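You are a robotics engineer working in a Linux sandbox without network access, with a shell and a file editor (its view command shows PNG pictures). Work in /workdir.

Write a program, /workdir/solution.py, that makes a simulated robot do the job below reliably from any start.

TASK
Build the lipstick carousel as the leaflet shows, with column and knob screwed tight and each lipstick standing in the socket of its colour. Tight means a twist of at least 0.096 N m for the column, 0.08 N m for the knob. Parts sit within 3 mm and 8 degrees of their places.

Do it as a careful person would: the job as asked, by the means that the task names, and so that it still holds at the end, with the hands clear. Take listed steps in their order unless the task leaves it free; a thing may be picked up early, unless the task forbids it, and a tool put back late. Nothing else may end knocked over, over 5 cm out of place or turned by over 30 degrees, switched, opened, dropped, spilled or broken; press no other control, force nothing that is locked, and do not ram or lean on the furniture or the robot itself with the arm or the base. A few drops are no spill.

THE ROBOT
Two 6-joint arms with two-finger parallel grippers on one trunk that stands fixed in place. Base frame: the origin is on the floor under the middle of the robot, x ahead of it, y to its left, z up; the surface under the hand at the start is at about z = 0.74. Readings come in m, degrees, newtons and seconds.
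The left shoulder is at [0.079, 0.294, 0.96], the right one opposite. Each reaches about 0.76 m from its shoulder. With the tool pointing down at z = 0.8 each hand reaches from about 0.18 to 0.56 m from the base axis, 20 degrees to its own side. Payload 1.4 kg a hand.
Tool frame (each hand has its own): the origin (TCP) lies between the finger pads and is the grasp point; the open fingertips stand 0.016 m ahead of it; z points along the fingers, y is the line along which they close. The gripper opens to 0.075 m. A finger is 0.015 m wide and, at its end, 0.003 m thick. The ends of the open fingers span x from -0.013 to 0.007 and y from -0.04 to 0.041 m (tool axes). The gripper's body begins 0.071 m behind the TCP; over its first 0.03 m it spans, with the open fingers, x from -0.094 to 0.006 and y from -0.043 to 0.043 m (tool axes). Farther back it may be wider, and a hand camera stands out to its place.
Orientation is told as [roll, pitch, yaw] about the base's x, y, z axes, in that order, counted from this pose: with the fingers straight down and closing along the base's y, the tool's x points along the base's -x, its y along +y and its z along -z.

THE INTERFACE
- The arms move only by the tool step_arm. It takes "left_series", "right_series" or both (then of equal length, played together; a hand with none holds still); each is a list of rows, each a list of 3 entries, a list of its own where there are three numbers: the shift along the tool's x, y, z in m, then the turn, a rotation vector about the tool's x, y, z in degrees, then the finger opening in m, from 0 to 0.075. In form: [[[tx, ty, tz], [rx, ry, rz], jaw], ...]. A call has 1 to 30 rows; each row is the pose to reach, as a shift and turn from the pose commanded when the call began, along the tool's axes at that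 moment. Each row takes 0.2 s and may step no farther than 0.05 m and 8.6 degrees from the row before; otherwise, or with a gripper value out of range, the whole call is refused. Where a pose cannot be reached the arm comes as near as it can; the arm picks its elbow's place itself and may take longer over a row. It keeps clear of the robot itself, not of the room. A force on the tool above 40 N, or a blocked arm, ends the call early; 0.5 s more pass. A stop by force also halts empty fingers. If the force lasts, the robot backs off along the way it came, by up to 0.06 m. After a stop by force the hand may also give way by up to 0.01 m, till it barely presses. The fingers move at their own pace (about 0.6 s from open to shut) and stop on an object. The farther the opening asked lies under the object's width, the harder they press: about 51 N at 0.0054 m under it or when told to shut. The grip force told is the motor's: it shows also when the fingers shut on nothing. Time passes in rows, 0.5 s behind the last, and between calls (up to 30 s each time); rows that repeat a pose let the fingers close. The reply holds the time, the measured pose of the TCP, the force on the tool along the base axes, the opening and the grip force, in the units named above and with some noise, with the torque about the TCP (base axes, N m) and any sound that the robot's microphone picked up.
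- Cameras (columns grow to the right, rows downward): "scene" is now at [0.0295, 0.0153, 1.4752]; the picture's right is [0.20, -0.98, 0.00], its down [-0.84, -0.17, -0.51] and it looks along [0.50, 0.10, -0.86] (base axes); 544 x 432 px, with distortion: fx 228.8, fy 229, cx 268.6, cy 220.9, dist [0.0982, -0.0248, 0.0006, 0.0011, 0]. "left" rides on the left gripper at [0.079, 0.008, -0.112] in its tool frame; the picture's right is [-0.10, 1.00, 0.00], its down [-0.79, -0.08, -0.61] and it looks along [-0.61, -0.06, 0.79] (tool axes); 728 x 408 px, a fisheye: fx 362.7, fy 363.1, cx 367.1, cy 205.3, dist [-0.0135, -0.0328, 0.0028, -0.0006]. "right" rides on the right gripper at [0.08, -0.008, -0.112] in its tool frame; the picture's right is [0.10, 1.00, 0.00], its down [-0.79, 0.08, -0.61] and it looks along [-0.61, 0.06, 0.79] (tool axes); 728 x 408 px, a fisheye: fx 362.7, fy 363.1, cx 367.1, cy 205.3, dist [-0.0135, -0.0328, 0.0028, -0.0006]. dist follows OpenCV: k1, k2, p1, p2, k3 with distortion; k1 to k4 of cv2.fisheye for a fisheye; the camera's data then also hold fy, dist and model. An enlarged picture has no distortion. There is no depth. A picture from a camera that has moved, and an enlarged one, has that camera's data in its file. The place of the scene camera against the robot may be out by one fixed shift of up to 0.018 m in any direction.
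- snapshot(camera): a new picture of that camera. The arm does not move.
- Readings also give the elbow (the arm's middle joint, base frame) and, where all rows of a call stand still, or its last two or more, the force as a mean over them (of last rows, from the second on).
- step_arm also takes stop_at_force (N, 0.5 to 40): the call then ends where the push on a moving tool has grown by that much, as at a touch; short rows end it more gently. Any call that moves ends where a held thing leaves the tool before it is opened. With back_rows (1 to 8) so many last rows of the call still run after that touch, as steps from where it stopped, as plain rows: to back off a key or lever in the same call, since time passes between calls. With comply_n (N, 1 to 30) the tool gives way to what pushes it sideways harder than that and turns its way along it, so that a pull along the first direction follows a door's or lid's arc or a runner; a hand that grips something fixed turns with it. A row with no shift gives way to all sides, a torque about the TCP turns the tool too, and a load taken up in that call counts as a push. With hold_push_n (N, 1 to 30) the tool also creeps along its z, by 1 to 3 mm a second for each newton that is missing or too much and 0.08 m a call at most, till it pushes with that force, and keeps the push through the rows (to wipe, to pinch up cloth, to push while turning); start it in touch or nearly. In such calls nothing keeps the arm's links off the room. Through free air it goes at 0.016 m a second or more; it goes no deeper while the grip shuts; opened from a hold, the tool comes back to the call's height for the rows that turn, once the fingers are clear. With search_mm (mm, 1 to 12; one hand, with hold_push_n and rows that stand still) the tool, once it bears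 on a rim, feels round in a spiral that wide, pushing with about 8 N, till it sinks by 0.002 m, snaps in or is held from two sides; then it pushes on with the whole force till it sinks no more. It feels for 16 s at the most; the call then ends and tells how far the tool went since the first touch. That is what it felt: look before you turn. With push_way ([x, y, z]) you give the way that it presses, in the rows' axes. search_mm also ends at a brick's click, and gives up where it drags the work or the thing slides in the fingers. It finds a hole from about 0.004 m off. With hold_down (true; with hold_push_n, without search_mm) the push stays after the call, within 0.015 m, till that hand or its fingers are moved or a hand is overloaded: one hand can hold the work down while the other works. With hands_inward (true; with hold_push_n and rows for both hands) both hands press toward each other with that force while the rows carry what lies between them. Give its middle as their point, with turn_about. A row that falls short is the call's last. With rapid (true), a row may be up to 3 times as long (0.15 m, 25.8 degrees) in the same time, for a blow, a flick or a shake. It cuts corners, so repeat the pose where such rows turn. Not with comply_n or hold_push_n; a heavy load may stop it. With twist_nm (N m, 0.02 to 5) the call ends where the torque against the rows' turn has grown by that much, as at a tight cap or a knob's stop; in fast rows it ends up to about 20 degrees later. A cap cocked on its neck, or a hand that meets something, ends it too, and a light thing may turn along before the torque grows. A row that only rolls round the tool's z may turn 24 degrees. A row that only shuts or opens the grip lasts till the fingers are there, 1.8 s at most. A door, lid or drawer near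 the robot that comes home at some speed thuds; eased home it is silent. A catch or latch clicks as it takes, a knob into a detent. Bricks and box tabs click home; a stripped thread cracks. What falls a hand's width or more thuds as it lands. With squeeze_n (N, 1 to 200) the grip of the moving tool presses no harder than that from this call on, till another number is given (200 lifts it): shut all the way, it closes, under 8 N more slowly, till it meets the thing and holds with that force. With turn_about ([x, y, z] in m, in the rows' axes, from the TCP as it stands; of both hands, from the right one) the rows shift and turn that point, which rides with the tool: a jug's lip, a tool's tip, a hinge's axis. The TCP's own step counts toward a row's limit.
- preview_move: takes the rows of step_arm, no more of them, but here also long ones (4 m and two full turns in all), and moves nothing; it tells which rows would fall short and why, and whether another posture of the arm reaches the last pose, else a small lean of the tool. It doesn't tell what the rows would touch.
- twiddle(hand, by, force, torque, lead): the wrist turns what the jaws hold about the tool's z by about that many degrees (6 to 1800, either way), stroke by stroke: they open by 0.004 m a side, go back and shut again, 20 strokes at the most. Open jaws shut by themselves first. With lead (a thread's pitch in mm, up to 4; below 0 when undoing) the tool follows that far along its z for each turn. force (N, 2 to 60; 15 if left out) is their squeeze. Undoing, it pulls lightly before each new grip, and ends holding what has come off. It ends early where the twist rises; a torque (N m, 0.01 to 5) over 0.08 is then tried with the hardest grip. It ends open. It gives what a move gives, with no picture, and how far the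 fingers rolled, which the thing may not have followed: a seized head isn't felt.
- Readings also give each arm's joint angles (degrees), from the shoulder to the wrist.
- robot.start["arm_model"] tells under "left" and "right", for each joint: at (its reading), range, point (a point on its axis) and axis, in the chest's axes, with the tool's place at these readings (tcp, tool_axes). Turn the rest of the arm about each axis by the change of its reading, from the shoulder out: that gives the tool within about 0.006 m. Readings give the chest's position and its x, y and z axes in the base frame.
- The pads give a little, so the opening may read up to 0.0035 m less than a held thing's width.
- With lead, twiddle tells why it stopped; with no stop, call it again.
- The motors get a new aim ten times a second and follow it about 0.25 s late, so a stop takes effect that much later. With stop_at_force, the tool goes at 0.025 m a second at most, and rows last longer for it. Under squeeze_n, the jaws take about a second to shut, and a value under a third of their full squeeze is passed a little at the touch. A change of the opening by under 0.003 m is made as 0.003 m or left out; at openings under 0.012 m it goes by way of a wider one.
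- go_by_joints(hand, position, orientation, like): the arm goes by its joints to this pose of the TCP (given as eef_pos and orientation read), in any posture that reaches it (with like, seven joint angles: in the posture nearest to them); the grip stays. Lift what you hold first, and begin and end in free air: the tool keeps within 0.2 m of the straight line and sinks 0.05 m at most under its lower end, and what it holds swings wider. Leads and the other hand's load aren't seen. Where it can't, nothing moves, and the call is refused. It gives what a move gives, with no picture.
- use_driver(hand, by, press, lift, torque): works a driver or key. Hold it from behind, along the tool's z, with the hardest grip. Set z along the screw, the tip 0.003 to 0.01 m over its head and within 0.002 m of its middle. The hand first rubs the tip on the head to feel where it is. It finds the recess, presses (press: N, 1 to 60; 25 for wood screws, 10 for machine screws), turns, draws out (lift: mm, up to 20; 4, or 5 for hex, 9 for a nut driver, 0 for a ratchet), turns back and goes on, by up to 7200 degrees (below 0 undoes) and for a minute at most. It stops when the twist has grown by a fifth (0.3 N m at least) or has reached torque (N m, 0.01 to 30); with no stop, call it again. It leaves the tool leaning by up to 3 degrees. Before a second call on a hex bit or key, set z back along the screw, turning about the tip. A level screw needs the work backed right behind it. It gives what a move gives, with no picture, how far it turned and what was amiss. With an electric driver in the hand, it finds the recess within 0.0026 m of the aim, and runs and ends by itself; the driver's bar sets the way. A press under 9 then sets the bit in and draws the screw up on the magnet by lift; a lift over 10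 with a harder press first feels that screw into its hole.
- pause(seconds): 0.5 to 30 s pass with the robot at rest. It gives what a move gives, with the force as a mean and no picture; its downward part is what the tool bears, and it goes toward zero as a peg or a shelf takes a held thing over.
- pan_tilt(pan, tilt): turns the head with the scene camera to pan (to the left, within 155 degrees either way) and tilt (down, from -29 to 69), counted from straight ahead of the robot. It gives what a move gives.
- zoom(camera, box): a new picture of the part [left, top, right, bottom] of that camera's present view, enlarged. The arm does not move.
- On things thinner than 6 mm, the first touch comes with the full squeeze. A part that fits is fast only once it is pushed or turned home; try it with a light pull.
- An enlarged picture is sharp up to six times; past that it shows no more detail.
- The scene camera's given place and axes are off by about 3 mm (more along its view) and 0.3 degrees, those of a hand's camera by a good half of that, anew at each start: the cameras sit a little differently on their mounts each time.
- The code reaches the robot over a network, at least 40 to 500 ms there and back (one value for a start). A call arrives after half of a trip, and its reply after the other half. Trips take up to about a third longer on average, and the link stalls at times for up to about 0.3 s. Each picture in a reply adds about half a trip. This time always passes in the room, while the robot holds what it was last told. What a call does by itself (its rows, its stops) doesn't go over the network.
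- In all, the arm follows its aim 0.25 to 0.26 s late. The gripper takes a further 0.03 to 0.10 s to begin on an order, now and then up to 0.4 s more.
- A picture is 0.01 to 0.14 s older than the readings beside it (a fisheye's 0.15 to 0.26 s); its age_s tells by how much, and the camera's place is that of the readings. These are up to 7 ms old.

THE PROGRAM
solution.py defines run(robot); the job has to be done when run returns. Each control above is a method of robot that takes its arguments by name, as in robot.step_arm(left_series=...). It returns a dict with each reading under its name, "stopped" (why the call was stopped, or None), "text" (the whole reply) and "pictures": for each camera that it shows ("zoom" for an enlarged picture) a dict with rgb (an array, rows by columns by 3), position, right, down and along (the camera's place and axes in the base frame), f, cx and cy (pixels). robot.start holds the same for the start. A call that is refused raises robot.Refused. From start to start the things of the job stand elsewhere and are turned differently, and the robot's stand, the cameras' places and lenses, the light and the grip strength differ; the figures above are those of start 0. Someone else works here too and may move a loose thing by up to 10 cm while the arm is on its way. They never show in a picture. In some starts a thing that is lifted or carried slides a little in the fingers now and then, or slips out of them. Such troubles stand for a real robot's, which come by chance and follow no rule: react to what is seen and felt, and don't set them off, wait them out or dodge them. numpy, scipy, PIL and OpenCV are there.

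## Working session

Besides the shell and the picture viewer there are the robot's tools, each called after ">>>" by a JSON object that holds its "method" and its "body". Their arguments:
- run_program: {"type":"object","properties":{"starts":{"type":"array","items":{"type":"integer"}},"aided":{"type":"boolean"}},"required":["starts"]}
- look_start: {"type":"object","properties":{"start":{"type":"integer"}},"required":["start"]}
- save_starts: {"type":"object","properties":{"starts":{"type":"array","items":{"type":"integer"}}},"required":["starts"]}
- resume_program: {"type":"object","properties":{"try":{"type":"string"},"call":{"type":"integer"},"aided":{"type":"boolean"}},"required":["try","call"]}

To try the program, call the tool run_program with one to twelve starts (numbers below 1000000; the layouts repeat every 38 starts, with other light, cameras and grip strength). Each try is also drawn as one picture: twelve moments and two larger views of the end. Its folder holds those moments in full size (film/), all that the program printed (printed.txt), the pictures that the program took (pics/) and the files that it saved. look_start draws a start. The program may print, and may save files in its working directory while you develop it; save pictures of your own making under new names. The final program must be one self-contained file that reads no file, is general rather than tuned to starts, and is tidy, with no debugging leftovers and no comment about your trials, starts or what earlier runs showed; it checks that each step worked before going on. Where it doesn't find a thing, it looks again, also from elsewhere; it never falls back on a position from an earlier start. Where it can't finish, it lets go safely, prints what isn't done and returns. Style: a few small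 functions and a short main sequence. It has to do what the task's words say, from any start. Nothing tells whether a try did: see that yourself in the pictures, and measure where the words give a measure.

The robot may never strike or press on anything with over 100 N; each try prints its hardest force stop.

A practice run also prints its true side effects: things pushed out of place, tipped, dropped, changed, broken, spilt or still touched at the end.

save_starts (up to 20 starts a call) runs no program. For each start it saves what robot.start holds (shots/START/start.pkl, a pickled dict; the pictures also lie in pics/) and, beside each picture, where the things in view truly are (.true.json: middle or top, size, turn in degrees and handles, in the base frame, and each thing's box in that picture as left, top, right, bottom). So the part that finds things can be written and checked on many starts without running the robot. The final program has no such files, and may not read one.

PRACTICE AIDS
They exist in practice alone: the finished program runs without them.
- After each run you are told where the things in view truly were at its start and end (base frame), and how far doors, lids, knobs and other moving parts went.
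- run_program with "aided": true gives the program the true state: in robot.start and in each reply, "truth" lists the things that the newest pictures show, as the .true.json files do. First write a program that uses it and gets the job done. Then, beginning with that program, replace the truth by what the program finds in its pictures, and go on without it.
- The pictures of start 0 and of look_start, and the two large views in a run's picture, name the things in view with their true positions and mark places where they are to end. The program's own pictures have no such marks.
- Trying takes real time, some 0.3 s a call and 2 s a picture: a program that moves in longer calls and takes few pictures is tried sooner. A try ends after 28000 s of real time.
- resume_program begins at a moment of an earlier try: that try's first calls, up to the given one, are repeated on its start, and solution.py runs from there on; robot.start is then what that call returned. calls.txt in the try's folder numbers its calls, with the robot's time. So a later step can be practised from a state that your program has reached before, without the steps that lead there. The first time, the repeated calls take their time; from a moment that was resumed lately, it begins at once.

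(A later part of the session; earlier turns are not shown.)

```bash
cd /workdir; cat src/35_* src/40_* src/45_*
```

```text
# ---------------------------------------------------------------- finding the parts

FLIP = spin(X, np.pi)
STANDING = HERE[None]
BOTH_WAYS = np.array([HERE, FLIP])
ROUND = 10


def lying(radius, count=24):
    return shift(z=radius * MM) @ spin(Z, np.arange(count) * 2 * np.pi / count) @ spin(Y, np.pi / 2)


class Kind:
    """A kind of part: its shape and colour, and its postures, the ways it may lie on a flat top.

    A turn by period degrees leaves it the same. twins are turns about its middle that leave its
    outline much the same, and marks are the coloured patches that tell them apart. leans are the
    ways it may tip within the play of a slot, and ends the ways up that it may be used.
    """

    def __init__(self, name, shape, colour, postures, period=ROUND, twins=STANDING, marks=(), leans=STANDING,
                 ends=STANDING):
        self.name, self.shape, self.colour, self.skin, self.period = name, shape, colour, shape.skin(), period
        self.middle, self.size = shift(z=shape.high[2] / 2), norm(shape.high - shape.low) / 2
        self.postures = [pose(at=carry(lies, self.middle[:3, 3]) * [-1, -1, 0]) @ lies for lies in postures]
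        self.twins, self.ends = (self.middle @ some @ inv(self.middle) for some in (twins, ends))
        self.marks, self.leans = marks, leans
        points = RANDOM.uniform(shape.low - 12 * MM, shape.high + 12 * MM, (20000, 3))
        depth = shape.distance(points)
        self.inside = points[depth < 0][:80]
        self.outside = points[(depth > 7 * MM) & (norm(points[:, :2], axis=1) > shape.high[0])][:60]

    def alike(self, T):
        """The poses that cannot be told from this one."""
        if self.period == ROUND:
            T = frame(T[:3, 2], T[:3, 3], Z)
        return np.concatenate(T @ self.ends[:, None] @ turns(360, self.period))

    def doubt(self, T, move, flat=False):
        """The covariance of a pose whose outside may be off by so much."""
        scale = np.array([0.03, 0.03, 1]) if flat else 1
        to_origin = repivot(T[:3, 3] - (T @ self.middle)[:3, 3])
        return to_origin @ spread(scale * move / self.size, move * np.where(flat, [1, 1, 0.08], 1)) @ to_origin.T


class Part:
    """A part that is "lost", "missing" after a search, "loose", "held" or "built" in.

    It is flat if it lies on a level top.
    """

    def __init__(self, kind, state="lost", pose=None):
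        self.kind, self.state, self.pose, self.flat = kind, state, pose, False

    @property
    def middle(self):
        return (self.pose @ self.kind.middle)[:3, 3]


class Hull:
    """For each cell of a space over the table, how well the views agree that it has a colour."""

    STEP = 4 * MM

    def __init__(self, views, low, high, things):
        axes = [np.arange(a, b, self.STEP, np.float32) for a, b in zip(low, high)]
        self.low, self.size, self.cells = np.array(low), [len(axis) for axis in axes], grid(*axes)
        self.views, self.count, self.free = [], np.full(len(self.cells), 0.5, np.float32), True
        for view in views:
            near = np.flatnonzero(norm(self.cells - view.place[:3, 3].astype(np.float32), axis=1) < 0.42)
            pixels = view.project(self.cells[near]).astype(np.float32)
            shown = view.shows(self.cells[near], pixels)
            self.views.append((view, near[shown], pixels[shown]))
            self.count[near[shown]] += 1
        self.seen = self.count.reshape(self.size) > 1
        self.clear(things)

    def clear(self, things):
        """Leaves out the cells that known things fill."""
        self.free &= clearance(self.cells, things, 3 * MM).reshape(self.size) > 2 * MM

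    def glow(self, colour):
        glow = np.full(len(self.cells), 0.2, np.float32)
        for view, cells, pixels in self.views:
            glow[cells] += view.pick(view.likeness(colour), pixels)
        return (glow / self.count).reshape(self.size)

    def guesses(self, kind):
        """For each likely place of a kind of part, the poses that best fill the cells of its
        colour there, each with whether it lies flat. Places on the table come first."""
        glow = self.glow(kind.colour)
        unexplained = glow * self.free

        def score(poses):
            inside, outside = (ndimage.map_coordinates(
                cells, np.moveaxis((carry(poses, points) - self.low) / self.STEP, -1, 0), order=1).mean(-1)
                for cells, points in ((unexplained, kind.inside), (glow, kind.outside)))
            return inside - 0.8 * outside

        strength = ndimage.uniform_filter((unexplained * self.seen)[:, :, :12].max(2), 5)[::2, ::2]
        best = np.argsort(-strength, None)[:min(8000 // sum(map(len, kind.postures)), 9 + (strength > 0.2).sum())]
        x, y = np.array(np.unravel_index(best, strength.shape)) * 2 * self.STEP + self.low[:2, None]
        beyond = beyond_board(x, y)
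        spots = np.vstack([shift(x, y, 0)[beyond < 5 * MM], shift(x, y, TABLE)[beyond > 0]])[:, None]
        tries = [spots @ lies for lies in kind.postures]
        scores = [score(some) for some in tries]
        for spot in peaks(spots[:, 0, :3, 3], np.hstack(scores).max(1), 5, 25 * MM):
            near = norm((spots - spots[spot])[:, 0, :3, 3], axis=1) < 20 * MM
            seeds = [some[near].reshape(-1, 4, 4)[marks[near].argmax()] for some, marks in zip(tries, scores)]
            seeds = np.array([climb(score, seed, kind.doubt(seed, 4 * MM, True), 5, 150) for seed in seeds])
            best = seeds[score(seeds).argmax()]
            yield [(seed, True) for seed in seeds] + [(climb(score, best, kind.doubt(best, 7 * MM), count=200), False)]
        strength = ndimage.uniform_filter(unexplained * self.seen, 4).ravel()
        for cell in self.cells[peaks(self.cells, strength, 4, 25 * MM)]:
            seeds = pose(Rotation.random(600, RANDOM).as_rotvec(), RANDOM.normal(cell, kind.size / 4, (600, 3))) @ inv(kind.middle)
            yield [(climb(score, seed, kind.doubt(seed, 5 * MM), count=200), False) for seed in seeds[np.argsort(-score(seeds))[:3]]]


def best_views(views, kind, T, count=5):
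    """The nearest of the views that show most of a part."""
    middle = (T @ kind.middle)[:3, 3]
    shown = [view for view in views if view.shows(carry(T, kind.inside)).mean() > 0.5]
    return sorted(shown, key=lambda view: view.pixel_size(middle))[:count]


def colour_share(kind, T, views, hiders):
    """How well the views have a part's colour where it would be in sight; 1 if hardly any would be."""
    points, matches = carry(T, kind.inside), []
    for view in views:
        shown = points[view.shows(points)]
        shown = shown[in_sight(view.place[:3, 3], shown, hiders)]
        matches += list(view.pick(view.likeness(kind.colour), view.project(shown)))
    return np.mean(matches) if len(matches) > 40 else 1


def overlaps(kind, T, things):
    return (clearance(carry(T, kind.inside), things) < 0.5 * MM).mean() > 0.35


def fit_part(kind, guesses, views, hiders):
    """The best fit to several views from rough guesses at one place."""
    views, fits = best_views(views, kind, guesses[0][0]), []
    for guess, flat in guesses if views else ():
        for reach in (5 * MM, 3 * MM) if kind.marks else (5 * MM,):
            twins = guess @ kind.twins
            guess = twins[np.argmax(sum(agreement(view, kind.marks, twins) for view in views))]
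            fit = Fit(kind.shape, guess, kind.doubt(guess, 4 * MM, flat), views, hiders, reach, slop=0.35 * MM)
            guess = fit.pose
        ways = unit(np.array([view.place[:3, 3] for view in views]) - fit.pose[:3, 3])
        afloat, colour = abs(room_for(kind.skin, fit.pose, hiders)), colour_share(kind, fit.pose, views, hiders)
        fit.merit += fit.total * (0.06 * flat - max(afloat - 1.5 * MM, 0) / (12 * MM) - max(0.45 - colour, 0))
        well_seen = cdist(ways, ways).max() > 0.4 and (len(views) > 3 or flat and fit.share > 0.7)
        plausible = afloat < 2.5 * MM and colour > 0.38 and not overlaps(kind, fit.pose, hiders)
        fit.flat, fit.sure = flat, well_seen and plausible and fit.share > 0.55
        fits.append(fit)
    return max(fits, key=lambda fit: fit.merit, default=None)


def find_part(kind, hull, views, hiders):
    """The best fit of a kind of part anywhere in a hull, or None."""
    fits = []
    for guesses in hull.guesses(kind):
        fits += filter(None, [fit_part(kind, guesses, views, hiders)])
        if fits and fits[-1].sure and fits[-1].share > 0.75:
            break
    return max(fits, key=lambda fit: fit.merit, default=None)


def slop_for(views):
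    """By how much a shape's edges may miss those in so many views, which do not quite agree."""
    return (0.2 if len(views) == 1 else 0.33) * MM


def track(kind, guess, near, far, views, hiders):
    """The fit within a near doubt of a guess or, if that is poor, a clearly better one from farther off."""
    slop = slop_for(views)
    fit = Fit(kind.shape, guess, near, views, hiders, 4 * MM, slop=slop)
    for doubt, count in ((far, 1500), (30 * far, 9000)):
        if fit.share > (0.65 if doubt is far else 0.35) or fit.total < 15:
            break
        poses = nudge(guess, RANDOM.multivariate_normal(np.zeros(6), doubt, count, method="cholesky"))
        scores = sum(contrast(view, *fit.edges_in(view, hiders)[::2], poses) for view in views)
        starts = poses[peaks(carry(poses, kind.middle[:3, 3]), scores, 12, 2.5 * MM)]
        if kind.period != ROUND and kind.marks:
            starts = [twins[np.argmax(sum(agreement(view, kind.marks, twins) for view in views))]
                      for twins in starts[:, None] @ kind.twins]
        others = [Fit(kind.shape, start, near, views, hiders, 5 * MM, slop=slop) for start in starts]
        others = [other for other in others
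                  if other.share > max(fit.share + 0.15, 0.5) and not overlaps(kind, other.pose, hiders)]
        fit = max([fit, *others], key=lambda fit: fit.merit)
    return fit


def find_leaflet(views):
    """The leaflet's pose, or None."""
    white = np.vstack([grid([6, 14], range(-200, 201, 20), [0]), grid(range(20, 290, 20), [-204, 204], [0])]) * MM
    wood = np.vstack([grid([-8, -20], range(-200, 201, 20), [0]), grid(range(0, 130, 10), [-218, 218], [0])]) * MM

    def score(poses):
        return sum(agreement(view, [(white, "white", 0.01), (wood, "wood", 0.01)], poses) for view in views)

    x, y, yaw = grid(np.arange(0.11, 0.3, 0.014), np.arange(-0.2, 0.21, 0.04), np.arange(-24, 25, 6) * DEG).T
    guesses = shift(x, y) @ spin(Z, yaw) @ SLOPE
    doubt = spread([0.1 * DEG, 0.3 * DEG, 3 * DEG], [8 * MM, 20 * MM, 0.5 * MM])
    guess = climb(score, guesses[score(guesses).argmax()], doubt, count=150)
    fit = Fit(LEAFLET, guess, doubt, views, reach=10 * MM)
    return fit.pose if fit.share > 0.4 else None


def turns(stop, step):
    return spin(Z, np.arange(0, stop, step) * DEG)


SLOTS = np.vstack([radius * MM * circle(4) for radius in range(24, 68, 4)]) + 13 * MM * Z
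COLLARS = (np.pad(SOCKETS, ((0, 0), (0, 1)))[:, None] + 12.2 * circle(16) + 21.5 * Z) * MM
FOOT = Kind("foot", make_foot(), "white", [STANDING])
RING = Kind("bearing ring", make_ring(), "white", [STANDING])
LOWER_TIER = Kind("lower tier", make_lower_tier(), "white", [STANDING], 90, turns(90, 1) @ spin(Z, -45 * DEG), [(SLOTS, "dark", 1)])
UPPER_TIER = Kind("upper tier", make_upper_tier(), "white", [STANDING], 72, turns(72, 1) @ spin(Z, -36 * DEG),
                  [(np.vstack(COLLARS), "vivid", 1)])
DIVIDER = Kind("divider", make_divider(), "rose", [turns(180, 15), lying(1.5, 12) @ spin(Z, np.pi / 2)], 180,
               leans=shift(z=5 * MM) @ spin(X, np.array([0, -5.7, 5.7]) * DEG) @ shift(z=-5 * MM), ends=BOTH_WAYS)
COLUMN = Kind("column", make_column(), "gold", [STANDING, lying(12.5)])
KNOB = Kind("knob", make_knob(), "gold", [STANDING, shift(z=28 * MM) @ FLIP[None], lying(14, 12)])
LIPSTICKS = [Kind(colour + " lipstick", make_lipstick(colour), colour, [STANDING, lying(10)[:12]], ROUND, BOTH_WAYS,
                  [(10 * MM * circle(16) + 23 * MM * Z, colour, -1)]) for colour in ("red", "orange", "pink", "purple", "brown")]
# ---------------------------------------------------------------- the gripper's shape

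OPEN = 75 * MM
TIP = 16 * MM
# A finger in slices, in millimetres: the tool's z, its x from and to, and its thickness.
FINGER = np.array([(16, -6, 6, 2.7), (-12, -31, 6, 7.5), (-43, -58, 6, 20.5), (-60, -94, 6, 26), (-80, -94, 6, 29)])


def gripper_outlines(opening):
    """Sets of points in the tool's frame whose convex hulls cover the gripper."""
    outlines = [grid([-94, -40, 8], np.linspace(-45, 45, 7), [-64, -95]) * MM]
    for side in (-1, 1):
        rings = [grid([low, high], [0, thick], [z]) * MM for z, low, high, thick in FINGER]
        rings = [(ring + opening / 2 * Y) * [1, side, 1] for ring in rings]
        outlines += [np.vstack([a, (a + b) / 2, b]) for a, b in zip(rings, rings[1:])]
    return outlines


def gripper_balls(opening):
    """Balls that fill the gripper and its camera, in the tool's frame."""
    balls = []
    for z in (14.5, 9, 3, -4, -12, -21, -31, -42, -54, -66):
        low, high, thick = (np.interp(-z, -FINGER[:, 0], column) for column in FINGER.T[1:])
        for x in np.linspace(low + thick / 2, high - thick / 2, int(2 + (high - low - thick) / (4 + thick / 2))):
            balls += [(x, side * (opening / MM + thick) / 2, z, thick / 2) for side in (-1, 1)]
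    wide = max(43, opening / MM / 2 + 30) - 14
    balls += [(x, y, -81, 15) for x, y in grid(np.linspace(-81, -6, 5), np.linspace(-wide, wide, 5))]
    balls += [(x, side * (opening / MM / 2 + 14), z, 8) for x, z in ((-72, -57), (-86, -63)) for side in (-1, 1)]
    balls += [(-44, 0, z, 33) for z in (-110, -135, -165)]
    balls += [(x, 0, -126, 18) for x in (0, 22, 44, 66)] + [(87, 0, -123, 25)]
    return np.array(balls) * MM


def gripper_corners(opening):
    """The few of those balls that stand out farthest."""
    balls = gripper_balls(opening)
    return balls[np.unique((balls[:, :3] @ unit(grid([-1, -0.3, 0.3, 1], [-0.3, 0.3], [0.3, 1])).T + balls[:, 3:]).argmax(0))]


def hand_view(picture, tool, mount, opening, cast):
    """The view of a hand's camera, with the gripper masked out."""
    view = View(picture, tool @ mount, cast)
    view.mask([carry(tool, points) for points in gripper_outlines(opening)], int(2 + picture["f"] / 150), 1)
    view.fence = np.r_[tool[:3, 0], tool[:3, 0] @ tool[:3, 3] + 7 * MM]
    return view


def true_mount(pictures, mount):
    """The camera's place on the gripper, corrected by the outline of the wide open fingers."""
    outline = Shape()
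    for side in (-1, 1):
        for start, end, out in (((6, 40.4, 13), (6, 44.4, -9), Y), ((6, 46.7, -16), (6, 58.8, -45), Y),
                                ((-9, 37.2, 12), (-50, 39.65, -34), -Y), ((4, 37.7, 16), (-4, 37.6, 16), -Y)):
            outline.line(np.multiply(start, (1, side, 1)), np.multiply(end, (1, side, 1)), side * out, "dark")
    views = [View(picture, mount) for picture in pictures]
    fit = Fit(outline, np.eye(4), spread(0.17 * DEG, 2 * MM), views, reach=4 * MM)
    return inv(fit.pose) @ mount if fit.share > 0.5 else mount
# ---------------------------------------------------------------- the arm's geometry

DOWN = spin(Y, np.pi)
SHOULDERS = {"left": shift(0.06, 0.3, 0.96), "right": shift(0.06, -0.3, 0.96)}
AXES = [Z, Y, Y, Y, X, Z]
LINKS = np.array([(0, 0, 0), (20, 0, 0), (0, 0, 264), (245, 0, 60), (0, 0, -74), (0, 0, 0)]) * MM
WRIST = np.array([-44, 0, -166.3]) * MM
LIMITS = np.array([(-120, 120), (-85, 112), (-66, 81), (-170, -9), (-72, 72), (-110, 110)]) * DEG
# Balls that fill the arm: the link, the place in it and the radius.
ARM_BALLS = np.array([(1, 0, 0, z, 42) for z in (110, 160, 210)] + [(2, 0, 0, 0, 52), (2, 20, 0, 55, 48)]
                     + [(2, x, 0, 60, 36) for x in (70, 115, 160, 205)]
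                     + [(3, 0, 0, 0, 42), (3, 35, 0, -35, 36), (3, 45, 0, -74, 38)])


def link_frames(q):
    """The frames of the six links and of the tool, told from the shoulder."""
    frames = [np.eye(4)]
    for joint, (axis, link) in enumerate(zip(AXES, LINKS)):
        frames.append(frames[-1] @ pose(np.multiply.outer(q[..., joint], axis), link))
    return frames[1:] + [frames[-1] @ DOWN @ pose(at=-WRIST)]


def joints_for(T):
    """The joint angles for tool poses told from the shoulder."""
    x, y, z = np.moveaxis(carry(T, WRIST), -1, 0)
    pan = np.arctan2(y, x)
    R = spin(Z, -pan) @ T @ DOWN
    pitch = np.arctan2(R[..., 0, 2], R[..., 2, 2])
    lean = -np.arcsin(np.clip(R[..., 1, 2], -1, 1))
    roll = np.arctan2(R[..., 1, 0], R[..., 1, 1])
    out = np.hypot(x, y) - LINKS[1, 0] - LINKS[4, 2] * np.sin(pitch)
    up = z - LINKS[4, 2] * np.cos(pitch)
    upper, fore = norm(LINKS[2]), norm(LINKS[3])
    bend = np.arccos(np.clip((out ** 2 + up ** 2 - upper ** 2 - fore ** 2) / (2 * upper * fore), -1, 1))
    shoulder = np.arctan2(out, up) - np.arctan2(fore * np.sin(bend), upper + fore * np.cos(bend))
    elbow = bend - np.arctan2(LINKS[3, 0], LINKS[3, 2])
    return np.stack([pan, shoulder, elbow, pitch - shoulder - elbow, lean, roll], -1)


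def joint_room(q):
    """How far the joint that is nearest to its limit is from it; below 0 beyond it."""
    return np.minimum(q - LIMITS[:, 0], LIMITS[:, 1] - q).min(-1)


def arm_centres(q):
    """Where the middles of the arm's balls are, told from the shoulder."""
    frames = link_frames(q)
    return np.stack([carry(frames[ball[0]], ball[1:4] * MM) for ball in ARM_BALLS], -2)


class Calibration:
    """A Kalman filter that learns where a tool truly is for given readings of the motors.

    Its state: six joint offsets, the sag of three joints, the first joint's play, and twists of
    the shoulder, of the tool and of a small rest that changes as the arm moves on.
    """

    DOUBT = np.r_[np.r_[[1.0] * 3, [2.5] * 3, [0.6] * 3, 0.03, [0.4] * 3] * DEG, [12 * MM] * 3,
                  [0.08 * DEG] * 3, 1 * MM, 1 * MM, 3 * MM, [0.09 * DEG] * 3, [0.55 * MM] * 3]
    PLAY = 0.1 * DEG

    def __init__(self, shoulder):
        self.shoulder, self.state, self.doubt = shoulder, np.zeros(28), np.diag(self.DOUBT ** 2)
        self.play = 0.0

    def tool(self, q, state=None):
        state = self.state if state is None else state
        offsets, sag, play, base, tool, rest = np.split(state, [6, 9, 10, 16, 22], -1)
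        out = np.stack([norm(T[..., :2, 3], axis=-1) for T in link_frames(q)], -1)
        q = q + offsets
        q[..., 1:4] += sag * (out[..., 6:] - out[..., 1:4]) / 0.3
        q[..., 0] -= (self.PLAY + play[..., 0]) * self.play
        T = nudge(self.shoulder, base) @ link_frames(q)[-1] @ pose(tool[..., :3], tool[..., 3:])
        return nudge(T, rest)

    def reading_for(self, T, rounds=6):
        """The poses, told from the shoulder, that the motors read when the tool is truly at T."""
        reading = inv(self.shoulder) @ T
        for _ in range(rounds):
            q = joints_for(reading)
            reading = link_frames(q)[-1] @ inv(self.tool(q)) @ T
        return reading

    def slope(self, q):
        return gap(self.tool(q), self.tool(q, self.state + 1e-5 * np.eye(28))).T / 1e-5

    def tool_doubt(self, q):
        slope = self.slope(q)
        return slope @ self.doubt @ slope.T

    def moved(self, way):
        """Takes note that the joints went through these angles."""
        steps = np.diff(way, axis=0)
        for turn in steps[:, 0]:
            self.play = np.clip(self.play + turn / self.PLAY, -1, 1)
        kept = np.r_[np.ones(22), np.full(6, np.exp(-0.05 - norm(steps, axis=1).sum() / 0.8))]
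        self.doubt = np.outer(kept, kept) * self.doubt + np.diag((1 - kept ** 2) * self.DOUBT ** 2)
        self.state = kept * self.state

    def learn(self, q, seen, info):
        """Takes in a pose of the tool that a picture gave, with what it tells about each twist."""
        before = self.state
        for _ in range(3):
            slope = self.slope(q)
            gain = self.doubt @ slope.T @ np.linalg.solve(info @ slope @ self.doubt @ slope.T + np.eye(6), info)
            self.state = before + gain @ (gap(self.tool(q), seen) + slope @ (self.state - before))
        self.doubt = self.doubt - gain @ slope @ self.doubt
        self.doubt = (self.doubt + self.doubt.T) / 2
```

```bash
cd /workdir; cat src/50_* src/55_*
```

```text
# ---------------------------------------------------------------- moving an arm

HOME = np.array([0, -25, 22, -17, 0, 0]) * DEG
STRIDES = np.array([0.4, 0.4, 0.35, 0.25, 0.2, 0.12])
MOST_LAG = np.r_[[1.2 * DEG] * 3, [14 * MM] * 3]
APART = 20 * MM


def camera_place(picture):
    place = pose(at=picture["position"])
    place[:3, :3] = Rotation.from_matrix(np.column_stack([picture[key] for key in ("right", "down", "along")])).as_matrix()
    return place


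class Arm:
    """One arm with its gripper and camera. Poses given to it are true ones, in the board's frame."""

    def __init__(self, robot, side):
        self.robot, self.side, self.read = robot, side, None
        self.calibration, self.shoulder = Calibration(SHOULDERS[side]), SHOULDERS[side]
        self.take_in(robot.start)
        self.aim, self.lag, self.opening = self.read, np.zeros(6), OPEN
        self.part, self.grip, self.span, self.fellow = None, None, OPEN, None
        picture = robot.start["pictures"][side]
        self.mount = true_mount([picture], inv(SHOULDERS[side] @ self.read) @ camera_place(picture))
        self.cast = colour_cast(picture)

    def take_in(self, reply, way=()):
        """Keeps the readings of a reply. way holds the poses that the motors were led through."""
        read = pose(at=reply[self.side + "_eef_pos"])
        read[:3, :3] = Rotation.from_euler("xyz", reply[self.side + "_orientation"], degrees=True).as_matrix()
        read = inv(SHOULDERS[self.side]) @ read @ DOWN
        q = joints_for(read)
        if self.read is not None:
            passed = [p for p in map(joints_for, way) if abs(p[0] - q[0]) > 0.3 * DEG]
            self.calibration.moved([self.q, *passed, q])
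        self.read, self.q = read, q
        self.width, self.twist = reply[self.side + "_gripper_width"], reply[self.side + "_torque"][2]

    @property
    def tool(self):
        return self.calibration.tool(self.q)

    @property
    def held(self):
        """The pose of the part in the fingers."""
        return self.tool @ inv(self.grip)

    @property
    def home(self):
        return self.shoulder @ link_frames(HOME)[-1]

    def joints(self, tools):
        return joints_for(inv(self.shoulder) @ tools)

    def drive(self, tools, rest=1, touch=False):
        """Leads the tool through poses, one in each row.

        It aims off by as much as the motors lagged behind after the last move without touch.
        """
        aims = nudge(self.calibration.reading_for(np.array([*tools, *[tools[-1]] * rest])), self.lag)
        while len(aims):
            aims = np.concatenate([between(a, b, 45 * MM, 8 * DEG) for a, b in zip([self.aim, *aims], aims)])
            batch = np.array_split(aims, -(-len(aims) // 30))[0]
            self.play(batch)
            aims = aims[len(batch):]
        if not touch:
            self.lag = np.clip(gap(self.read, self.aim), -MOST_LAG, MOST_LAG)
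            self.aim = nudge(self.read, self.lag)

    def play(self, aims):
        """One call with a row for each aim. Where the arm falls short, its aim is where it got to."""
        rows = [[twist[3:].tolist(), (twist[:3] / DEG).tolist(), float(self.opening)]
                for twist in gap(HERE, inv(self.aim) @ aims)]
        reply = self.robot.step_arm(**{self.side + "_series": rows})
        self.take_in(reply, () if reply["stopped"] else nudge(aims, -self.lag))
        if reply["stopped"]:
            self.aim = self.read
            raise Trouble(f"the {self.side} arm was {reply['stopped']}")
        self.aim = nudge(self.read, self.lag) if "out of reach" in reply["text"] else aims[-1]
        if self.part and not self.holds():
            raise Trouble(f"the {self.part.kind.name} has left the fingers")

    def move(self, tool, step=15 * MM, touch=False):
        """Moves the tool along a straight line."""
        self.drive(between(self.tool, tool, step), touch=touch)

    def miss(self, tool):
        """How far the tool is from a pose, turns counted at a finger's length."""
        off = gap(self.tool, tool)
        return max(norm(off[3:]), 0.06 * norm(off[:3]))

    def settle(self, tool, within, step=8 * MM):
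        """Moves the tool through free air, again if need be, till it is at this pose."""
        for _ in range(3):
            if self.miss(tool) > within:
                self.move(tool, step)
        if self.miss(tool) > within + 3 * MM:
            raise Trouble(f"the {self.side} hand does not get to its place")

    def jaws(self, opening, rest=2, **options):
        self.opening = float(np.clip(opening, 0, OPEN))
        rows = [[[0, 0, 0], [0, 0, 0], self.opening]] * (1 + rest)
        self.take_in(self.robot.step_arm(**{self.side + "_series": rows}, **options))

    def holds(self):
        """Whether the fingers are shut on something."""
        return self.opening == 0 and self.width > 0.9 * MM

    def balls(self):
        """The gripper as it is now with what it holds, in the tool's frame."""
        balls = gripper_balls(max(self.width, self.opening))
        if self.part:
            skin = self.part.kind.skin.copy()
            skin[:, :3] = carry(inv(self.grip), skin[:, :3])
            balls = np.vstack([balls, skin])
        return balls

    def all_balls(self, tool, hand):
        """The balls of the links and of a hand, in the board's frame, with the tool at a pose."""
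        centres = np.vstack([carry(self.shoulder, arm_centres(self.joints(tool))), carry(tool, hand[:, :3])])
        return np.column_stack([centres, np.r_[ARM_BALLS[:, 4] * MM, hand[:, 3]]])

    def body(self, tool, hand):
        """The whole arm as a thing, with the margin that the robot keeps between its arms."""
        return Shape().of_balls(self.all_balls(tool, hand) + [0, 0, 0, APART]), HERE

    def outlines(self):
        """Sets of points whose convex hulls cover the arm as it stands."""
        balls, ways = self.all_balls(self.tool, gripper_balls(self.width)), unit(grid(*[[-1, 0, 1]] * 3))
        return ([carry(self.tool, points) for points in gripper_outlines(self.width)]
                + [ball[:3] + 1.15 * ball[3] * ways for ball in balls if ball[3] > 16 * MM])

    def room(self, tools, things, balls, most=30 * MM):
        """How far arm and balls stay clear of things, and of the other arm's place of rest, at each pose."""
        things = [*things, self.fellow]
        centres, radii = carry(self.shoulder, arm_centres(self.joints(tools))), ARM_BALLS[:, 4] * MM
        links = (clearance(centres, things, most + radii) - radii).min(-1)
        camera = carry(tools, self.mount[:3, 3] - 10 * MM * Z)[..., None, :]
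        itself = (norm(centres[..., :7, :] - camera, axis=-1) - radii[:7]).min(-1) - 28 * MM
        return np.minimum(np.minimum(links, itself), room_for(balls, tools, things, most))

    def reach(self, tools):
        """How far the joints, true and as read, are from their limits with the tool at each pose."""
        room = joint_room(self.joints(tools))
        near = room > 0
        if near.any():
            readings = self.calibration.reading_for(tools[near], 2)
            room[near] = np.minimum(room[near], joint_room(joints_for(readings)) + 4 * DEG)
        return room

    def route(self, tool, things, shunned, margin):
        """Joint angles between which the arm can go straight to a pose, or None.

        It keeps a margin to things, and out of the shunned ones but for a steep way in or out.
        """
        tools, balls = np.array([self.tool, tool]), self.balls()
        ends, outward = self.joints(tools), np.array([[0.03], [0.07], [0.12]])
        exits = self.joints(np.concatenate([*(shift(z=outward) @ tools), *(tools @ shift(z=-outward))]))

        def room(q):
            return np.array([self.room(self.shoulder @ link_frames(q)[-1], some, balls) for some in (things, shunned)])

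        def free(q):
            away = np.maximum(cdist(q * STRIDES, ends * STRIDES) - 0.02, 0)
            need = room_at_ends[:, None] - 1.5 * MM + np.multiply.outer([4 * margin, 0.3], away)
            return (room(q) >= np.minimum(need.min(2), [[margin], [0]])).all(0)

        room_at_ends = room(ends)
        for scatter in (0.04, 0.08, 0.15, 0.25):
            mixed = ends[0] + np.outer(RANDOM.uniform(0, 1, 70), ends[1] - ends[0])
            mixed[:20] = np.repeat(ends, 10, 0)
            lifted = nudge(link_frames(mixed)[-1], RANDOM.normal(0, scatter / 2, (70, 6)) * [4, 4, 4, 0.6, 0.6, 1])
            nodes = np.clip(np.vstack([exits, joints_for(shift(z=scatter) @ lifted)]), LIMITS[:, 0], LIMITS[:, 1])
            nodes = np.vstack([ends, nodes[free(nodes)]])
            cost, known = cdist(nodes * STRIDES, nodes * STRIDES) + 0.02, set()
            for _ in range(60):
                length, before = dijkstra(cost, indices=1, return_predecessors=True)
                if not np.isfinite(length[0]):
                    break
                path = [0]
                while path[-1] != 1:
                    path.append(before[path[-1]])
                for a, b in set(zip(path, path[1:])) - known:
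                    if not free(np.linspace(nodes[a], nodes[b], int(2 + cost[a, b] / 0.01))).all():
                        cost[a, b] = cost[b, a] = np.inf
                        break
                    known.add((a, b))
                else:
                    return nodes[path]
        return None

    def follow(self, route):
        """Goes from one set of joint angles to the next, slowing down at each."""
        way = []
        for a, b in zip(route, route[1:]):
            count = int(2 + max(norm((b - a) * STRIDES) / 0.03, np.abs(b - a).max() / (5.5 * DEG)))
            share = np.arange(1, count + 1) / count
            way += list(a + np.outer(share - np.sin(2 * np.pi * share) / 12, b - a))
        self.drive(self.shoulder @ link_frames(np.array(way))[-1], rest=2)

    def picture(self):
        """A view from the hand's camera once the arm has come to rest, placed as the motors tell."""
        for _ in range(8):
            before = self.tool
            self.take_in(self.robot.pause(seconds=0.5))
            if self.miss(before) < 0.5 * MM:
                break
        picture = self.robot.snapshot(camera=self.side)["pictures"][self.side]
        return hand_view(picture, self.tool, self.mount, self.width, self.cast)

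    def locate(self, view, hiders):
        """Learns from the board in a view of its own camera where the tool truly is."""
        to_camera = repivot((view.place - self.tool)[:3, 3])
        info = locate_camera(view, 1.5 * to_camera @ self.calibration.tool_doubt(self.q) @ to_camera.T, hiders)
        if info is not None:
            self.calibration.learn(self.q, view.place @ inv(self.mount), 4 * to_camera.T @ info @ to_camera)
        view.place = self.tool @ self.mount
        return info is not None
# ---------------------------------------------------------------- choosing grips

SPARE = 12 * MM
BACK = shift(z=-50 * MM)
LIFT = 35 * MM
NO_WAY = -np.inf
# Where a part may be pinched, in millimetres and degrees: the width there, from and to which
# height, from and to which turn round its axis, how far beside the axis and at how much tilt.
HOLDS = {
    "ring": [(48, 0, 8, 0, 0, 0, 50)],
    "lower": [(28, 15, 29.5, 0, 90, 0, 50)],
    "divider": [(3, 25, 60, 0, 0, 14, 70), (50, 8, 60, 90, 90, 0, 110), (3, 8, 28, 0, 0, 18, 130)],
    "column": [(25, 8, 50, 0, 0, 0, 130), (10, 52, 85, 0, 0, 0, 130)],
    "upper": [(25, 6, 23.5, 0, 72, 0, 50)],
    "knob": [(27, 11.5, 24.3, 0, 0, 0, 180), (19.6, 0, 8, 0, 0, 0, 180)],
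    "lipstick": [(19.4, 27, 72, 0, 0, 0, 130), (19.8, 0, 20, 0, 0, 0, 180)],
}
GRIP = np.dtype([("tool", float, (4, 4)), ("width", float), ("merit", float)])


def liking(value, least, ample, weight=1):
    """0 where a value is ample, falling as it gets less, and NO_WAY below the least."""
    return np.where(value < least, NO_WAY, weight * np.log(np.clip(value, least, ample) / ample))


def pad_contact(tools, low, high):
    """The length of the z axis between two heights that lies well within the pads."""
    x, _, z = np.moveaxis(carry(inv(tools), np.outer(np.linspace(low, high, 80), Z)), -1, 0) / MM
    slant = np.interp(-z, -FINGER[:, 0], FINGER[:, 1])
    return ((z < 15.5) & (z > -12) & (x < 4.5) & (x > slant + 1.5)).mean(-1) * (high - low)


@functools.cache
def grips_for(kind, count=1500):
    """Many ways to pinch a part: poses of the tool in the part's frame, with their merits."""
    found, draw = [], functools.partial(RANDOM.uniform, size=count)
    for width, low, high, first, last, aside, tilt in next(HOLDS[word] for word in kind.name.split() if word in HOLDS):
        tools = (spin(Z, draw(first, last) * DEG) @ shift(z=draw(low, high) * MM) @ DOWN
                 @ spin(Y, draw(-tilt, tilt) * DEG) @ shift(draw(-1.5, 2.5) * MM, 0, draw(-13, -3) * MM))
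        contact = pad_contact(tools, low * MM, high * MM)
        tools = shift(draw(-aside, aside) * MM) @ tools
        itself, width = [(kind.shape, HERE)], width * MM
        shut = room_for(gripper_balls(width + 2 * MM), tools, itself, 3 * MM)
        opened = np.minimum(*(room_for(gripper_balls(width + SPARE), tools @ shift(z=-back * MM), itself, 5 * MM)
                              for back in (0, 15)))
        grips = np.zeros(count, GRIP)
        grips["tool"], grips["width"] = tools, width
        sight = np.hypot(*unit(carry(tools, [0.08, 0, -0.112]) - tools[:, :3, 3])[:, :2].T)
        grips["merit"] = (liking(sight + 0.15, 0, 0.55, 0.5) + liking(contact, 3.5 * MM, min(high - low - 2, 16) * MM, 2)
                          + liking(opened, 1.5 * MM, 4.5 * MM) - 0.7 * len(found))
        found.append(grips[(grips["merit"] > NO_WAY) & (shut > 0.4 * MM)])
    return np.concatenate(found)


def passing_grips():
    """Ways to pinch a divider that leave its top to the other hand; for one that lies flat, with the very tips."""
    height, tilt = grid([11, 16, 21], range(-120, -59, 10)).T
    tips = np.zeros(len(tilt), GRIP)
    tips["tool"] = spin(Z, 90 * DEG) @ shift(z=height * MM) @ DOWN @ spin(Y, tilt * DEG) @ shift(z=-16.5 * MM)
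    tips["width"], tips["merit"] = 50 * MM, -3 - np.abs(tilt + 90) / 15
    grips = grips_for(DIVIDER)
    return np.concatenate([tips, grips[(grips["tool"][:, 2, 3] < 25 * MM) & (grips["tool"][:, 2, 2] > -0.5)]])


class Access:
    """How well an arm can have each grip on a part at each of some places: merits[grip, place].

    The open hand has to come and go along its fingers, and the shut one by the rise from above.
    At first only the reach and the hand's corners are tested.
    """

    def __init__(self, arm, grips, places, things, rise):
        self.arm, self.grips, self.places, self.things, self.rise = arm, grips, places, things, rise
        tools = places @ grips["tool"][:, None]
        slant = np.arccos(np.clip(-tools[..., 2, 2], -1, 1))
        self.merits = np.where(slant < 100 * DEG, -0.5 * slant ** 2, NO_WAY)
        left = self.merits > NO_WAY
        for way in self.ways(tools[left])[::2]:
            self.merits[left] += liking(joint_room(arm.joints(way)), 1.5 * DEG, 12 * DEG, 0.4)
        for width in set(grips["width"]):
            left = (self.merits > NO_WAY) & (grips["width"] == width)[:, None]
            self.merits[left] += liking(room_for(gripper_corners(width + SPARE), tools[left], things, 3 * MM), 0.4 * MM, 3 * MM, 0.5)

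    def ways(self, tools):
        return np.stack([tools, tools @ shift(z=-22 * MM), tools @ BACK,
                         shift(z=self.rise / 2) @ tools, shift(z=self.rise) @ tools])

    def confirm(self, bonus, batch=500):
        """Tests in full the pairs that promise most, given a bonus for each grip; drops the rest."""
        promise = self.merits + bonus[:, None] + RANDOM.uniform(0, 1, self.merits.shape)
        order = np.argsort(-promise, None)[:min((promise > NO_WAY).sum(), 8 * batch)]
        confirmed = np.full(self.merits.shape, NO_WAY)
        for start in range(0, len(order), batch):
            grip, place = np.unravel_index(order[start:start + batch], promise.shape)
            for width in set(self.grips["width"][grip]):
                g, p = (index[self.grips["width"][grip] == width] for index in (grip, place))
                confirmed[g, p] = self.merits[g, p] + self.test(self.places[p] @ self.grips["tool"][g], width)
            if (confirmed > NO_WAY).sum() > batch / 3:
                break
        self.merits = confirmed

    def test(self, tools, width):
        balls, ways = gripper_balls(width + SPARE), self.ways(tools)
        merits, left = np.full(len(tools), NO_WAY), np.arange(len(tools))
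        fingers, body = 9.0, 9.0
        for way in ways:
            fingers = np.minimum(fingers, room_for(balls[balls[:, 2] > -25 * MM], way[left], self.things, 4 * MM))
            body = np.minimum(body, self.arm.room(way[left], self.things, balls[balls[:, 2] <= -25 * MM], 15 * MM))
            good = (fingers > 0.4 * MM) & (body > 3 * MM)
            left, fingers, body = left[good], fingers[good], body[good]
        merits[left] = (liking(fingers, 0.4 * MM, 4 * MM, 0.5) + liking(body, 3 * MM, 15 * MM)
                        + liking(self.arm.reach(ways[::2, left]).min(0), 1 * DEG, 3 * DEG))
        return merits


Move = collections.namedtuple("Move", "merit arm grip start goal")


def moves(arm, grips, starts, goals, things, rise):
    """The best way for an arm to bring a part to each goal that it can, best first.

    starts are the poses that all stand for the part as it lies.
    """
    take = Access(arm, grips, starts, things, LIFT)
    keep = take.merits.max(1) > NO_WAY
    if not keep.any():
        return []
    take.grips, take.merits = grips[keep], take.merits[keep]
    put = Access(arm, take.grips, goals, things, rise)
    take.confirm(take.grips["merit"] + put.merits.max(1))
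    put.confirm(take.grips["merit"] + take.merits.max(1))
    merits = put.merits + (take.grips["merit"] + take.merits.max(1))[:, None]
    found = [Move(merits[grip, goal], arm, take.grips[grip], take.places[take.merits[grip].argmax()], goals[goal])
             for goal, grip in enumerate(merits.argmax(0)) if merits[grip, goal] > NO_WAY]
    return sorted(found, key=lambda move: -move.merit)
```

```bash
cd /workdir; cat src/60_* src/65_*
```

```text
# ---------------------------------------------------------------- the work place

LOW_SPACE = (Shape().box((-235, -560, -200), (300, 560, 95)), HERE)
UNKNOWN_LEAFLET = (Shape().box((0, -400, -300), (300, 400, 0)), shift(0.115) @ SLOPE)


class Bench:
    """The robot at its table, and what it knows of the things there."""

    def __init__(self, robot):
        self.robot, self.arms = robot, [Arm(robot, "left"), Arm(robot, "right")]
        self.leaflet, self.views, self.sockets = UNKNOWN_LEAFLET, [], {}
        self.parts = [Part(kind) for kind in [DIVIDER] * 4 + LIPSTICKS + [LOWER_TIER, UPPER_TIER, COLUMN, KNOB, RING]]
        self.parts.append(Part(FOOT, "built", HERE))
        self.stand_at(HERE)

    def part(self, kind):
        return next(part for part in self.parts if part.kind is kind)

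    def parts_that_are(self, *states):
        return [part for part in self.parts if part.state in states]

    def other(self, arm):
        return self.arms[arm is self.arms[0]]

    def things(self, *but):
        """All that stands still and that an arm has to keep clear of."""
        parts = [(part.kind.shape, part.pose) for part in self.parts_that_are("loose", "built") if part not in but]
        return [(BOARD, HERE), (ROOM, HERE), (STAND, self.base), self.leaflet, *parts]

    def hiders(self, *but):
        """All that may hide something in a view, where the arms are masked."""
        held = [(arm.part.kind.shape, arm.held) for arm in self.arms if arm.part not in (None, *but)]
        return self.things(*but) + held

    def stand_at(self, base):
        self.base = base
        for arm in self.arms:
            arm.shoulder = base @ SHOULDERS[arm.side]
        for arm in self.arms:
            self.other(arm).fellow = arm.body(arm.home, gripper_balls(OPEN))

    def scene_view(self, reply):
        """The scene camera's view in a reply, placed as it is told, with the robot masked out."""
        picture = reply["pictures"]["scene"]
        view = View(picture, self.base @ camera_place(picture), colour_cast(picture))
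        for arm in self.arms:
            view.mask(arm.outlines(), 3)
        view.mask([carry(self.base, grid([-0.08, 0.175], np.linspace(-0.43, 0.43, 5), [0.86]))], 0)
        return view

    def find_own_place(self):
        """Finds the board with the scene camera, then with each hand's camera."""
        board = find_board(self.scene_view(self.robot.start))
        for arm in self.arms:
            arm.follow([arm.q, HOME])
        for pan in (0, 30, -15):
            if board is None:
                self.arms[0].follow([self.arms[0].q, HOME + [pan * DEG, 0, 0, 0, 0, 0]])
                if "head pan, tilt" in self.robot.start:
                    self.robot.pan_tilt(pan=pan, tilt=55)
                board = find_board(self.scene_view(self.robot.snapshot(camera="scene")))
        if board is None:
            raise Trouble("the board is not to be seen")
        self.stand_at(inv(frame(Z, board[:3, 3], board[:3, 0])))
        for arm in self.arms:
            arm.calibration = Calibration(arm.shoulder)
        offsets = []
        for arm in self.arms:
            self.calibrate(arm)
            offsets.append((arm.tool - arm.shoulder @ arm.read)[:3, 3])
        self.stand_at(pose(at=0.8 * np.mean(offsets, 0)) @ self.base)

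    def calibrate(self, arm):
        """Learns where an arm truly is from two looks at the foot that agree."""
        seen = []
        for _ in range(6):
            seen.append(self.look_at([0, -0.04, 0], [arm], 0.33, self.views[-2:]).located)
            if seen[-2:] == [True, True]:
                return
            if seen[-2:] == [True, False]:
                arm.calibration = Calibration(arm.shoulder)
        raise Trouble(f"the {arm.side} camera does not find the board")

    def route(self, arm, tool):
        """A clear way to a pose, high if it can be, or None."""
        other = self.other(arm)
        things = self.things() + [other.body(other.tool, other.balls())]
        for shunned, margin in (([LOW_SPACE], 22 * MM), ([], 22 * MM), ([], 12 * MM), ([], 5 * MM)):
            route = arm.route(tool, things, shunned, margin) if arm.reach(tool[None]) > -1 * DEG else None
            if route is not None:
                return route
        return None

    def go(self, arm, tool):
        route = self.route(arm, tool)
        if route is None:
            raise Trouble(f"there is no clear way for the {arm.side} arm")
        arm.follow(route)

    def park(self, arm):
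        """Brings an empty hand to its place of rest."""
        if not arm.part:
            if np.abs(arm.q - HOME).max() > 8 * DEG:
                self.go(arm, arm.home)
            arm.opening = OPEN

    def travel(self, arm, tool):
        """Like go; for more than a short way the other arm makes room first."""
        if arm.miss(tool) > 20 * MM:
            self.park(self.other(arm))
        self.go(arm, tool)

    def look(self, arm):
        """A view of a hand's camera, placed by the board if that is in it.

        Loose parts that it should show and does not are lost.
        """
        view = arm.picture()
        view.mask(self.other(arm).outlines(), 2)
        view.arm, view.located = arm, arm.locate(view, self.hiders()[2:])
        self.views = self.views[-23:] + [view]
        for part in [] if self.parts_that_are("lost", "missing") else self.parts_that_are("loose"):
            near = view.pixel_size(part.middle) < 1.1 * MM
            if near and colour_share(part.kind, part.pose, [view], self.hiders(part)) < 0.12:
                part.state = "lost"
        return view

    def outlooks(self, arm, target, distance, busy=()):
        """Poses of the tool that point its camera at a place from about this distance and that are
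        clear of busy things too, the ways from the place to the camera, and the merits of the poses."""
        around, steep, farther = grid(np.arange(24) * 15 * DEG, np.arange(10, 66, 9) * DEG, [1, 1.2, 1.45]).T
        tools = pose(at=target) @ spin(Z, around) @ DOWN @ spin(Y, 26 * DEG - steep)
        tools = tools @ pose(at=np.outer(-distance * farther, spin(Y, -26 * DEG)[:3, 2]) - arm.mount[:3, 3])
        good = arm.reach(tools) > 2 * DEG
        good[good] = arm.room(tools[good], [*self.things(), LOW_SPACE, *busy], arm.balls()) > 25 * MM
        tools = tools[good]
        merits = 4 * (1 - farther[good]) - norm((arm.joints(tools) - arm.q) * STRIDES, axis=1)
        return tools, unit(carry(tools, arm.mount[:3, 3]) - target), merits

    def look_at(self, target, arms=None, distance=0.27, earlier=()):
        """Takes a look at a place from a new side, with the one of the arms that suits best."""
        options = []
        for arm in arms or self.arms:
            tools, ways, merits = self.outlooks(arm, target, distance)
            sight = clearance(target + ways[:, None] * np.linspace(0.05, 0.2, 12)[:, None], self.things()).min(1)
            merits += 10 * sight - np.abs(np.arccos(ways[:, 2]) - 28 * DEG)
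            for view in earlier:
                merits -= np.exp(-(norm(ways - unit(view.place[:3, 3] - target), axis=1) / 0.4) ** 2)
            options += [(merit, arm, tool) for merit, tool in zip(merits, tools)]
        if not options:
            raise Trouble("there is no outlook on that place")
        _, arm, tool = max(options, key=lambda option: option[0])
        self.travel(arm, tool)
        return self.look(arm)

    def watch(self, arm, sink):
        """A list with the other arm's view from the side of what an arm holds, if there is one to be had.

        The other arm leaves room for the first to sink so far and to draw back.
        """
        other, low = self.other(arm), shift(z=-sink) @ arm.tool
        busy = [arm.body(tool, arm.balls()) for tool in (arm.tool, low, low @ BACK)]
        tools, ways, merits = self.outlooks(other, arm.held[:3, 3], 0.28, busy)
        points = carry(arm.held, arm.part.kind.inside[:25])
        hiders = [*self.things(), (Shape().of_balls(gripper_balls(arm.width)), arm.tool)]
        shown = np.array([in_sight(eye, points, hiders).mean() for eye in carry(tools, other.mount[:3, 3])])
        merits += np.log(shown + 0.05) + 2 * np.abs(ways @ arm.tool[:3, 1])
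        for tool in tools[np.argsort(-merits)[:2]]:
            route = self.route(other, tool)
            if route is not None:
                other.follow(route)
                return [self.look(other)]
        return []
# ---------------------------------------------------------------- keeping track of the parts

TABLE_SPACE = np.array([(-0.23, -0.54, TABLE), (0.33, 0.54, 0.076)])
SURVEY = [(-0.12, 0), (-0.12, 0.18), (-0.12, 0.36), (0.12, 0.36), (0.12, 0.18)]


def survey(bench):
    """Looks over the whole table, and finds the leaflet."""
    for arm, side in zip(bench.arms[::-1], (-1, 1)):
        for x, y in SURVEY:
            with contextlib.suppress(Trouble):
                bench.look_at([x if y else side * x, side * y, 0], [arm], 0.29)
    leaflet = find_leaflet(bench.views) if bench.leaflet is UNKNOWN_LEAFLET else None
    if leaflet is not None:
        bench.leaflet = LEAFLET, leaflet


def space_round(place, reach):
    return np.clip(place + np.outer([-1, 1], [reach, reach, 1]), TABLE_SPACE[0], TABLE_SPACE[1] + 0.11 * Z)


def best_fit(bench, part, hull):
    """Where the recent views show a part best. It is sought first where it was, and a divider in the rack."""
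    kind, hiders = part.kind, bench.things()
    slots = [shift(x * MM, y * MM) for x, y in RACK if kind is DIVIDER]
    slots = [T for T in slots if clearance(carry(T, [[0, 0, 0.04]]), hiders) > 5 * MM]
    usual = [(part.pose, part.flat, [])] * (part.pose is not None)
    usual += [(T, True, [(kind.shape, U) for U in slots if U is not T]) for T in slots]
    for T, flat, neighbours in usual:
        fit = fit_part(kind, [(lean, flat) for lean in T @ kind.leans], bench.views, hiders + neighbours)
        if fit and fit.sure and (fit.share > 0.7 or T is not part.pose):
            return fit
    return find_part(kind, hull, bench.views, hiders)


def search(bench, space):
    """Finds lost parts in a space from the recent views, with closer looks at those in doubt."""
    hull = Hull(bench.views, *space, bench.things())
    for looks in (0, 3):
        for part in bench.parts_that_are("lost"):
            fit = best_fit(bench, part, hull)
            for _ in range(looks):
                if fit and not fit.sure and fit.share > 0.2:
                    middle = (fit.pose @ part.kind.middle)[:3, 3]
                    bench.look_at(middle, None, 0.22, best_views(bench.views, part.kind, fit.pose))
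                    near = Hull(bench.views, *space_round(middle, 0.04 + part.kind.size), bench.things())
                    fit = best_fit(bench, part, near)
            if fit and fit.sure:
                part.state, part.pose, part.flat = "loose", fit.pose, fit.flat
                hull.clear([(part.kind.shape, part.pose)])


def search_round(bench, part):
    """Looks for a part round where it was last, and sees to the parts that it may have moved there."""
    bench.views, place = [], part.middle * [1, 1, 0]
    for _ in range(3):
        bench.look_at(place, None, 0.3, bench.views)
    search(bench, space_round(place, 0.13 + part.kind.size))
    for other in bench.parts_that_are("loose") if part.state == "loose" else ():
        if other is not part and norm(other.middle - part.middle) < 0.04 + part.kind.size + other.kind.size:
            with contextlib.suppress(Trouble):
                see_part(bench, other, best_views(bench.views, other.kind, other.pose), 1.5 * MM)


def find_lost(bench):
    """Looks for the lost parts: first round where they were last, then all over the table."""
    sought = []
    for part in bench.parts * 2:
        if part.state == "lost" and part.pose is not None and part not in sought:
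            sought.append(part)
            search_round(bench, part)
    for _ in range(2):
        if bench.parts_that_are("lost"):
            bench.views = []
            survey(bench)
            search(bench, TABLE_SPACE)
    for part in bench.parts_that_are("lost"):
        part.state = "missing"


def see_part(bench, part, views, doubt, least=0.42):
    """Corrects a loose part's pose by views. Returns the share of its edges that they bear out.

    One view alone is not trusted to find a part that has moved, unless that lies flat.
    """
    if not views:
        return 0
    kind, hiders, slop = part.kind, bench.hiders(part), slop_for(views)
    near, far = (kind.doubt(part.pose, move, part.flat) for move in (doubt, 7 * MM))
    fit = max((Fit(kind.shape, T, near, views, hiders, 4 * MM, slop=slop) for T in part.pose @ kind.leans),
              key=lambda fit: fit.merit)
    if fit.share < (0.6 if part.flat else 0.45) and (part.flat or len(views) > 1):
        fit = track(kind, fit.pose, near, far, views, hiders)
    if fit.share < least:
        part.state = "lost"
        raise Trouble(f"the {kind.name} is not where it should be")
    part.state, part.pose = "loose", fit.pose
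    return fit.share


def see_grip(bench, arm, views):
    """Corrects the grip by views of the held part, which may have turned and slid in the fingers."""
    tool, held = arm.tool, arm.held
    to_part = repivot((held - tool)[:3, 3])
    near, far = (to_part @ spread([stiff, turn, stiff], [move, move / 8, move], tool[:3, :3]) @ to_part.T
                 for stiff, turn, move in ((0.7 * DEG, 1.5 * DEG, 0.8 * MM), (0.3 * DEG, 8 * DEG, 4 * MM)))
    fit = track(arm.part.kind, held, near + spread(0, 0.4 * MM), far, views, bench.things())
    arm.grip = inv(fit.pose) @ tool


def follow_carousel(bench, views):
    """Corrects the built parts by views: the foot may slide, and the tiers may turn."""
    built = bench.parts_that_are("built")
    plates = [part for part in built if part.kind in (FOOT, LOWER_TIER, UPPER_TIER)]
    plate = max(plates, key=lambda part: part.middle[2])
    near, far = (spread([0.15 * DEG, 0.15 * DEG, 2 * DEG], [move, move, height])
                 for move, height in ((1.5 * MM, 0.8 * MM), (8 * MM, 0.1 * MM)))
    fit = track(plate.kind, plate.pose, near, far, views, bench.hiders(plate))
    if fit.share < 0.25 and fit.total > 150 * len(views):
        raise Trouble("the carousel is not where it should be")
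    if fit.share < 0.35 or fit.count < 30:
        return False
    change = frame(Z, [*fit.pose[:2, 3], plate.pose[2, 3]], fit.pose[:3, 0]) @ inv(plate.pose)
    level, slide = plate.pose[2, 3], pose(at=(change @ plate.pose - plate.pose)[:3, 3])
    for part in built:
        part.pose = (change if part.pose[2, 3] >= level else slide) @ part.pose
    return True


def read_collars(bench):
    """Finds out from the colours of the collars which socket each lipstick belongs in."""
    tier, views, match = bench.part(UPPER_TIER), [], np.zeros((5, 5))
    for _ in range(5):
        view = bench.look_at(tier.middle, None, 0.2, views)
        views.append(view)
        if follow_carousel(bench, [view]):
            for socket, collar in enumerate(carry(tier.pose, COLLARS.reshape(-1, 3)).reshape(COLLARS.shape)):
                shown = view.shows(collar) & in_sight(view.place[:3, 3], collar + 1 * MM * Z, bench.things(tier))
                pixels = view.project(collar)[shown]
                match[socket] += [view.pick(view.likeness(kind.colour), pixels).sum() / len(collar) for kind in LIPSTICKS]
        sockets = linear_sum_assignment(-np.log(match.T + 0.01))[1]
        plain = (match.argmax(1)[sockets] == range(5)) & (match[sockets, range(5)] > 0.3)
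        if len(views) > 1 and plain.sum() >= 4:
            bench.sockets = dict(zip(LIPSTICKS, SOCKETS[sockets] * MM))
            return
    raise Trouble("the colours of the collars are not plain")
```

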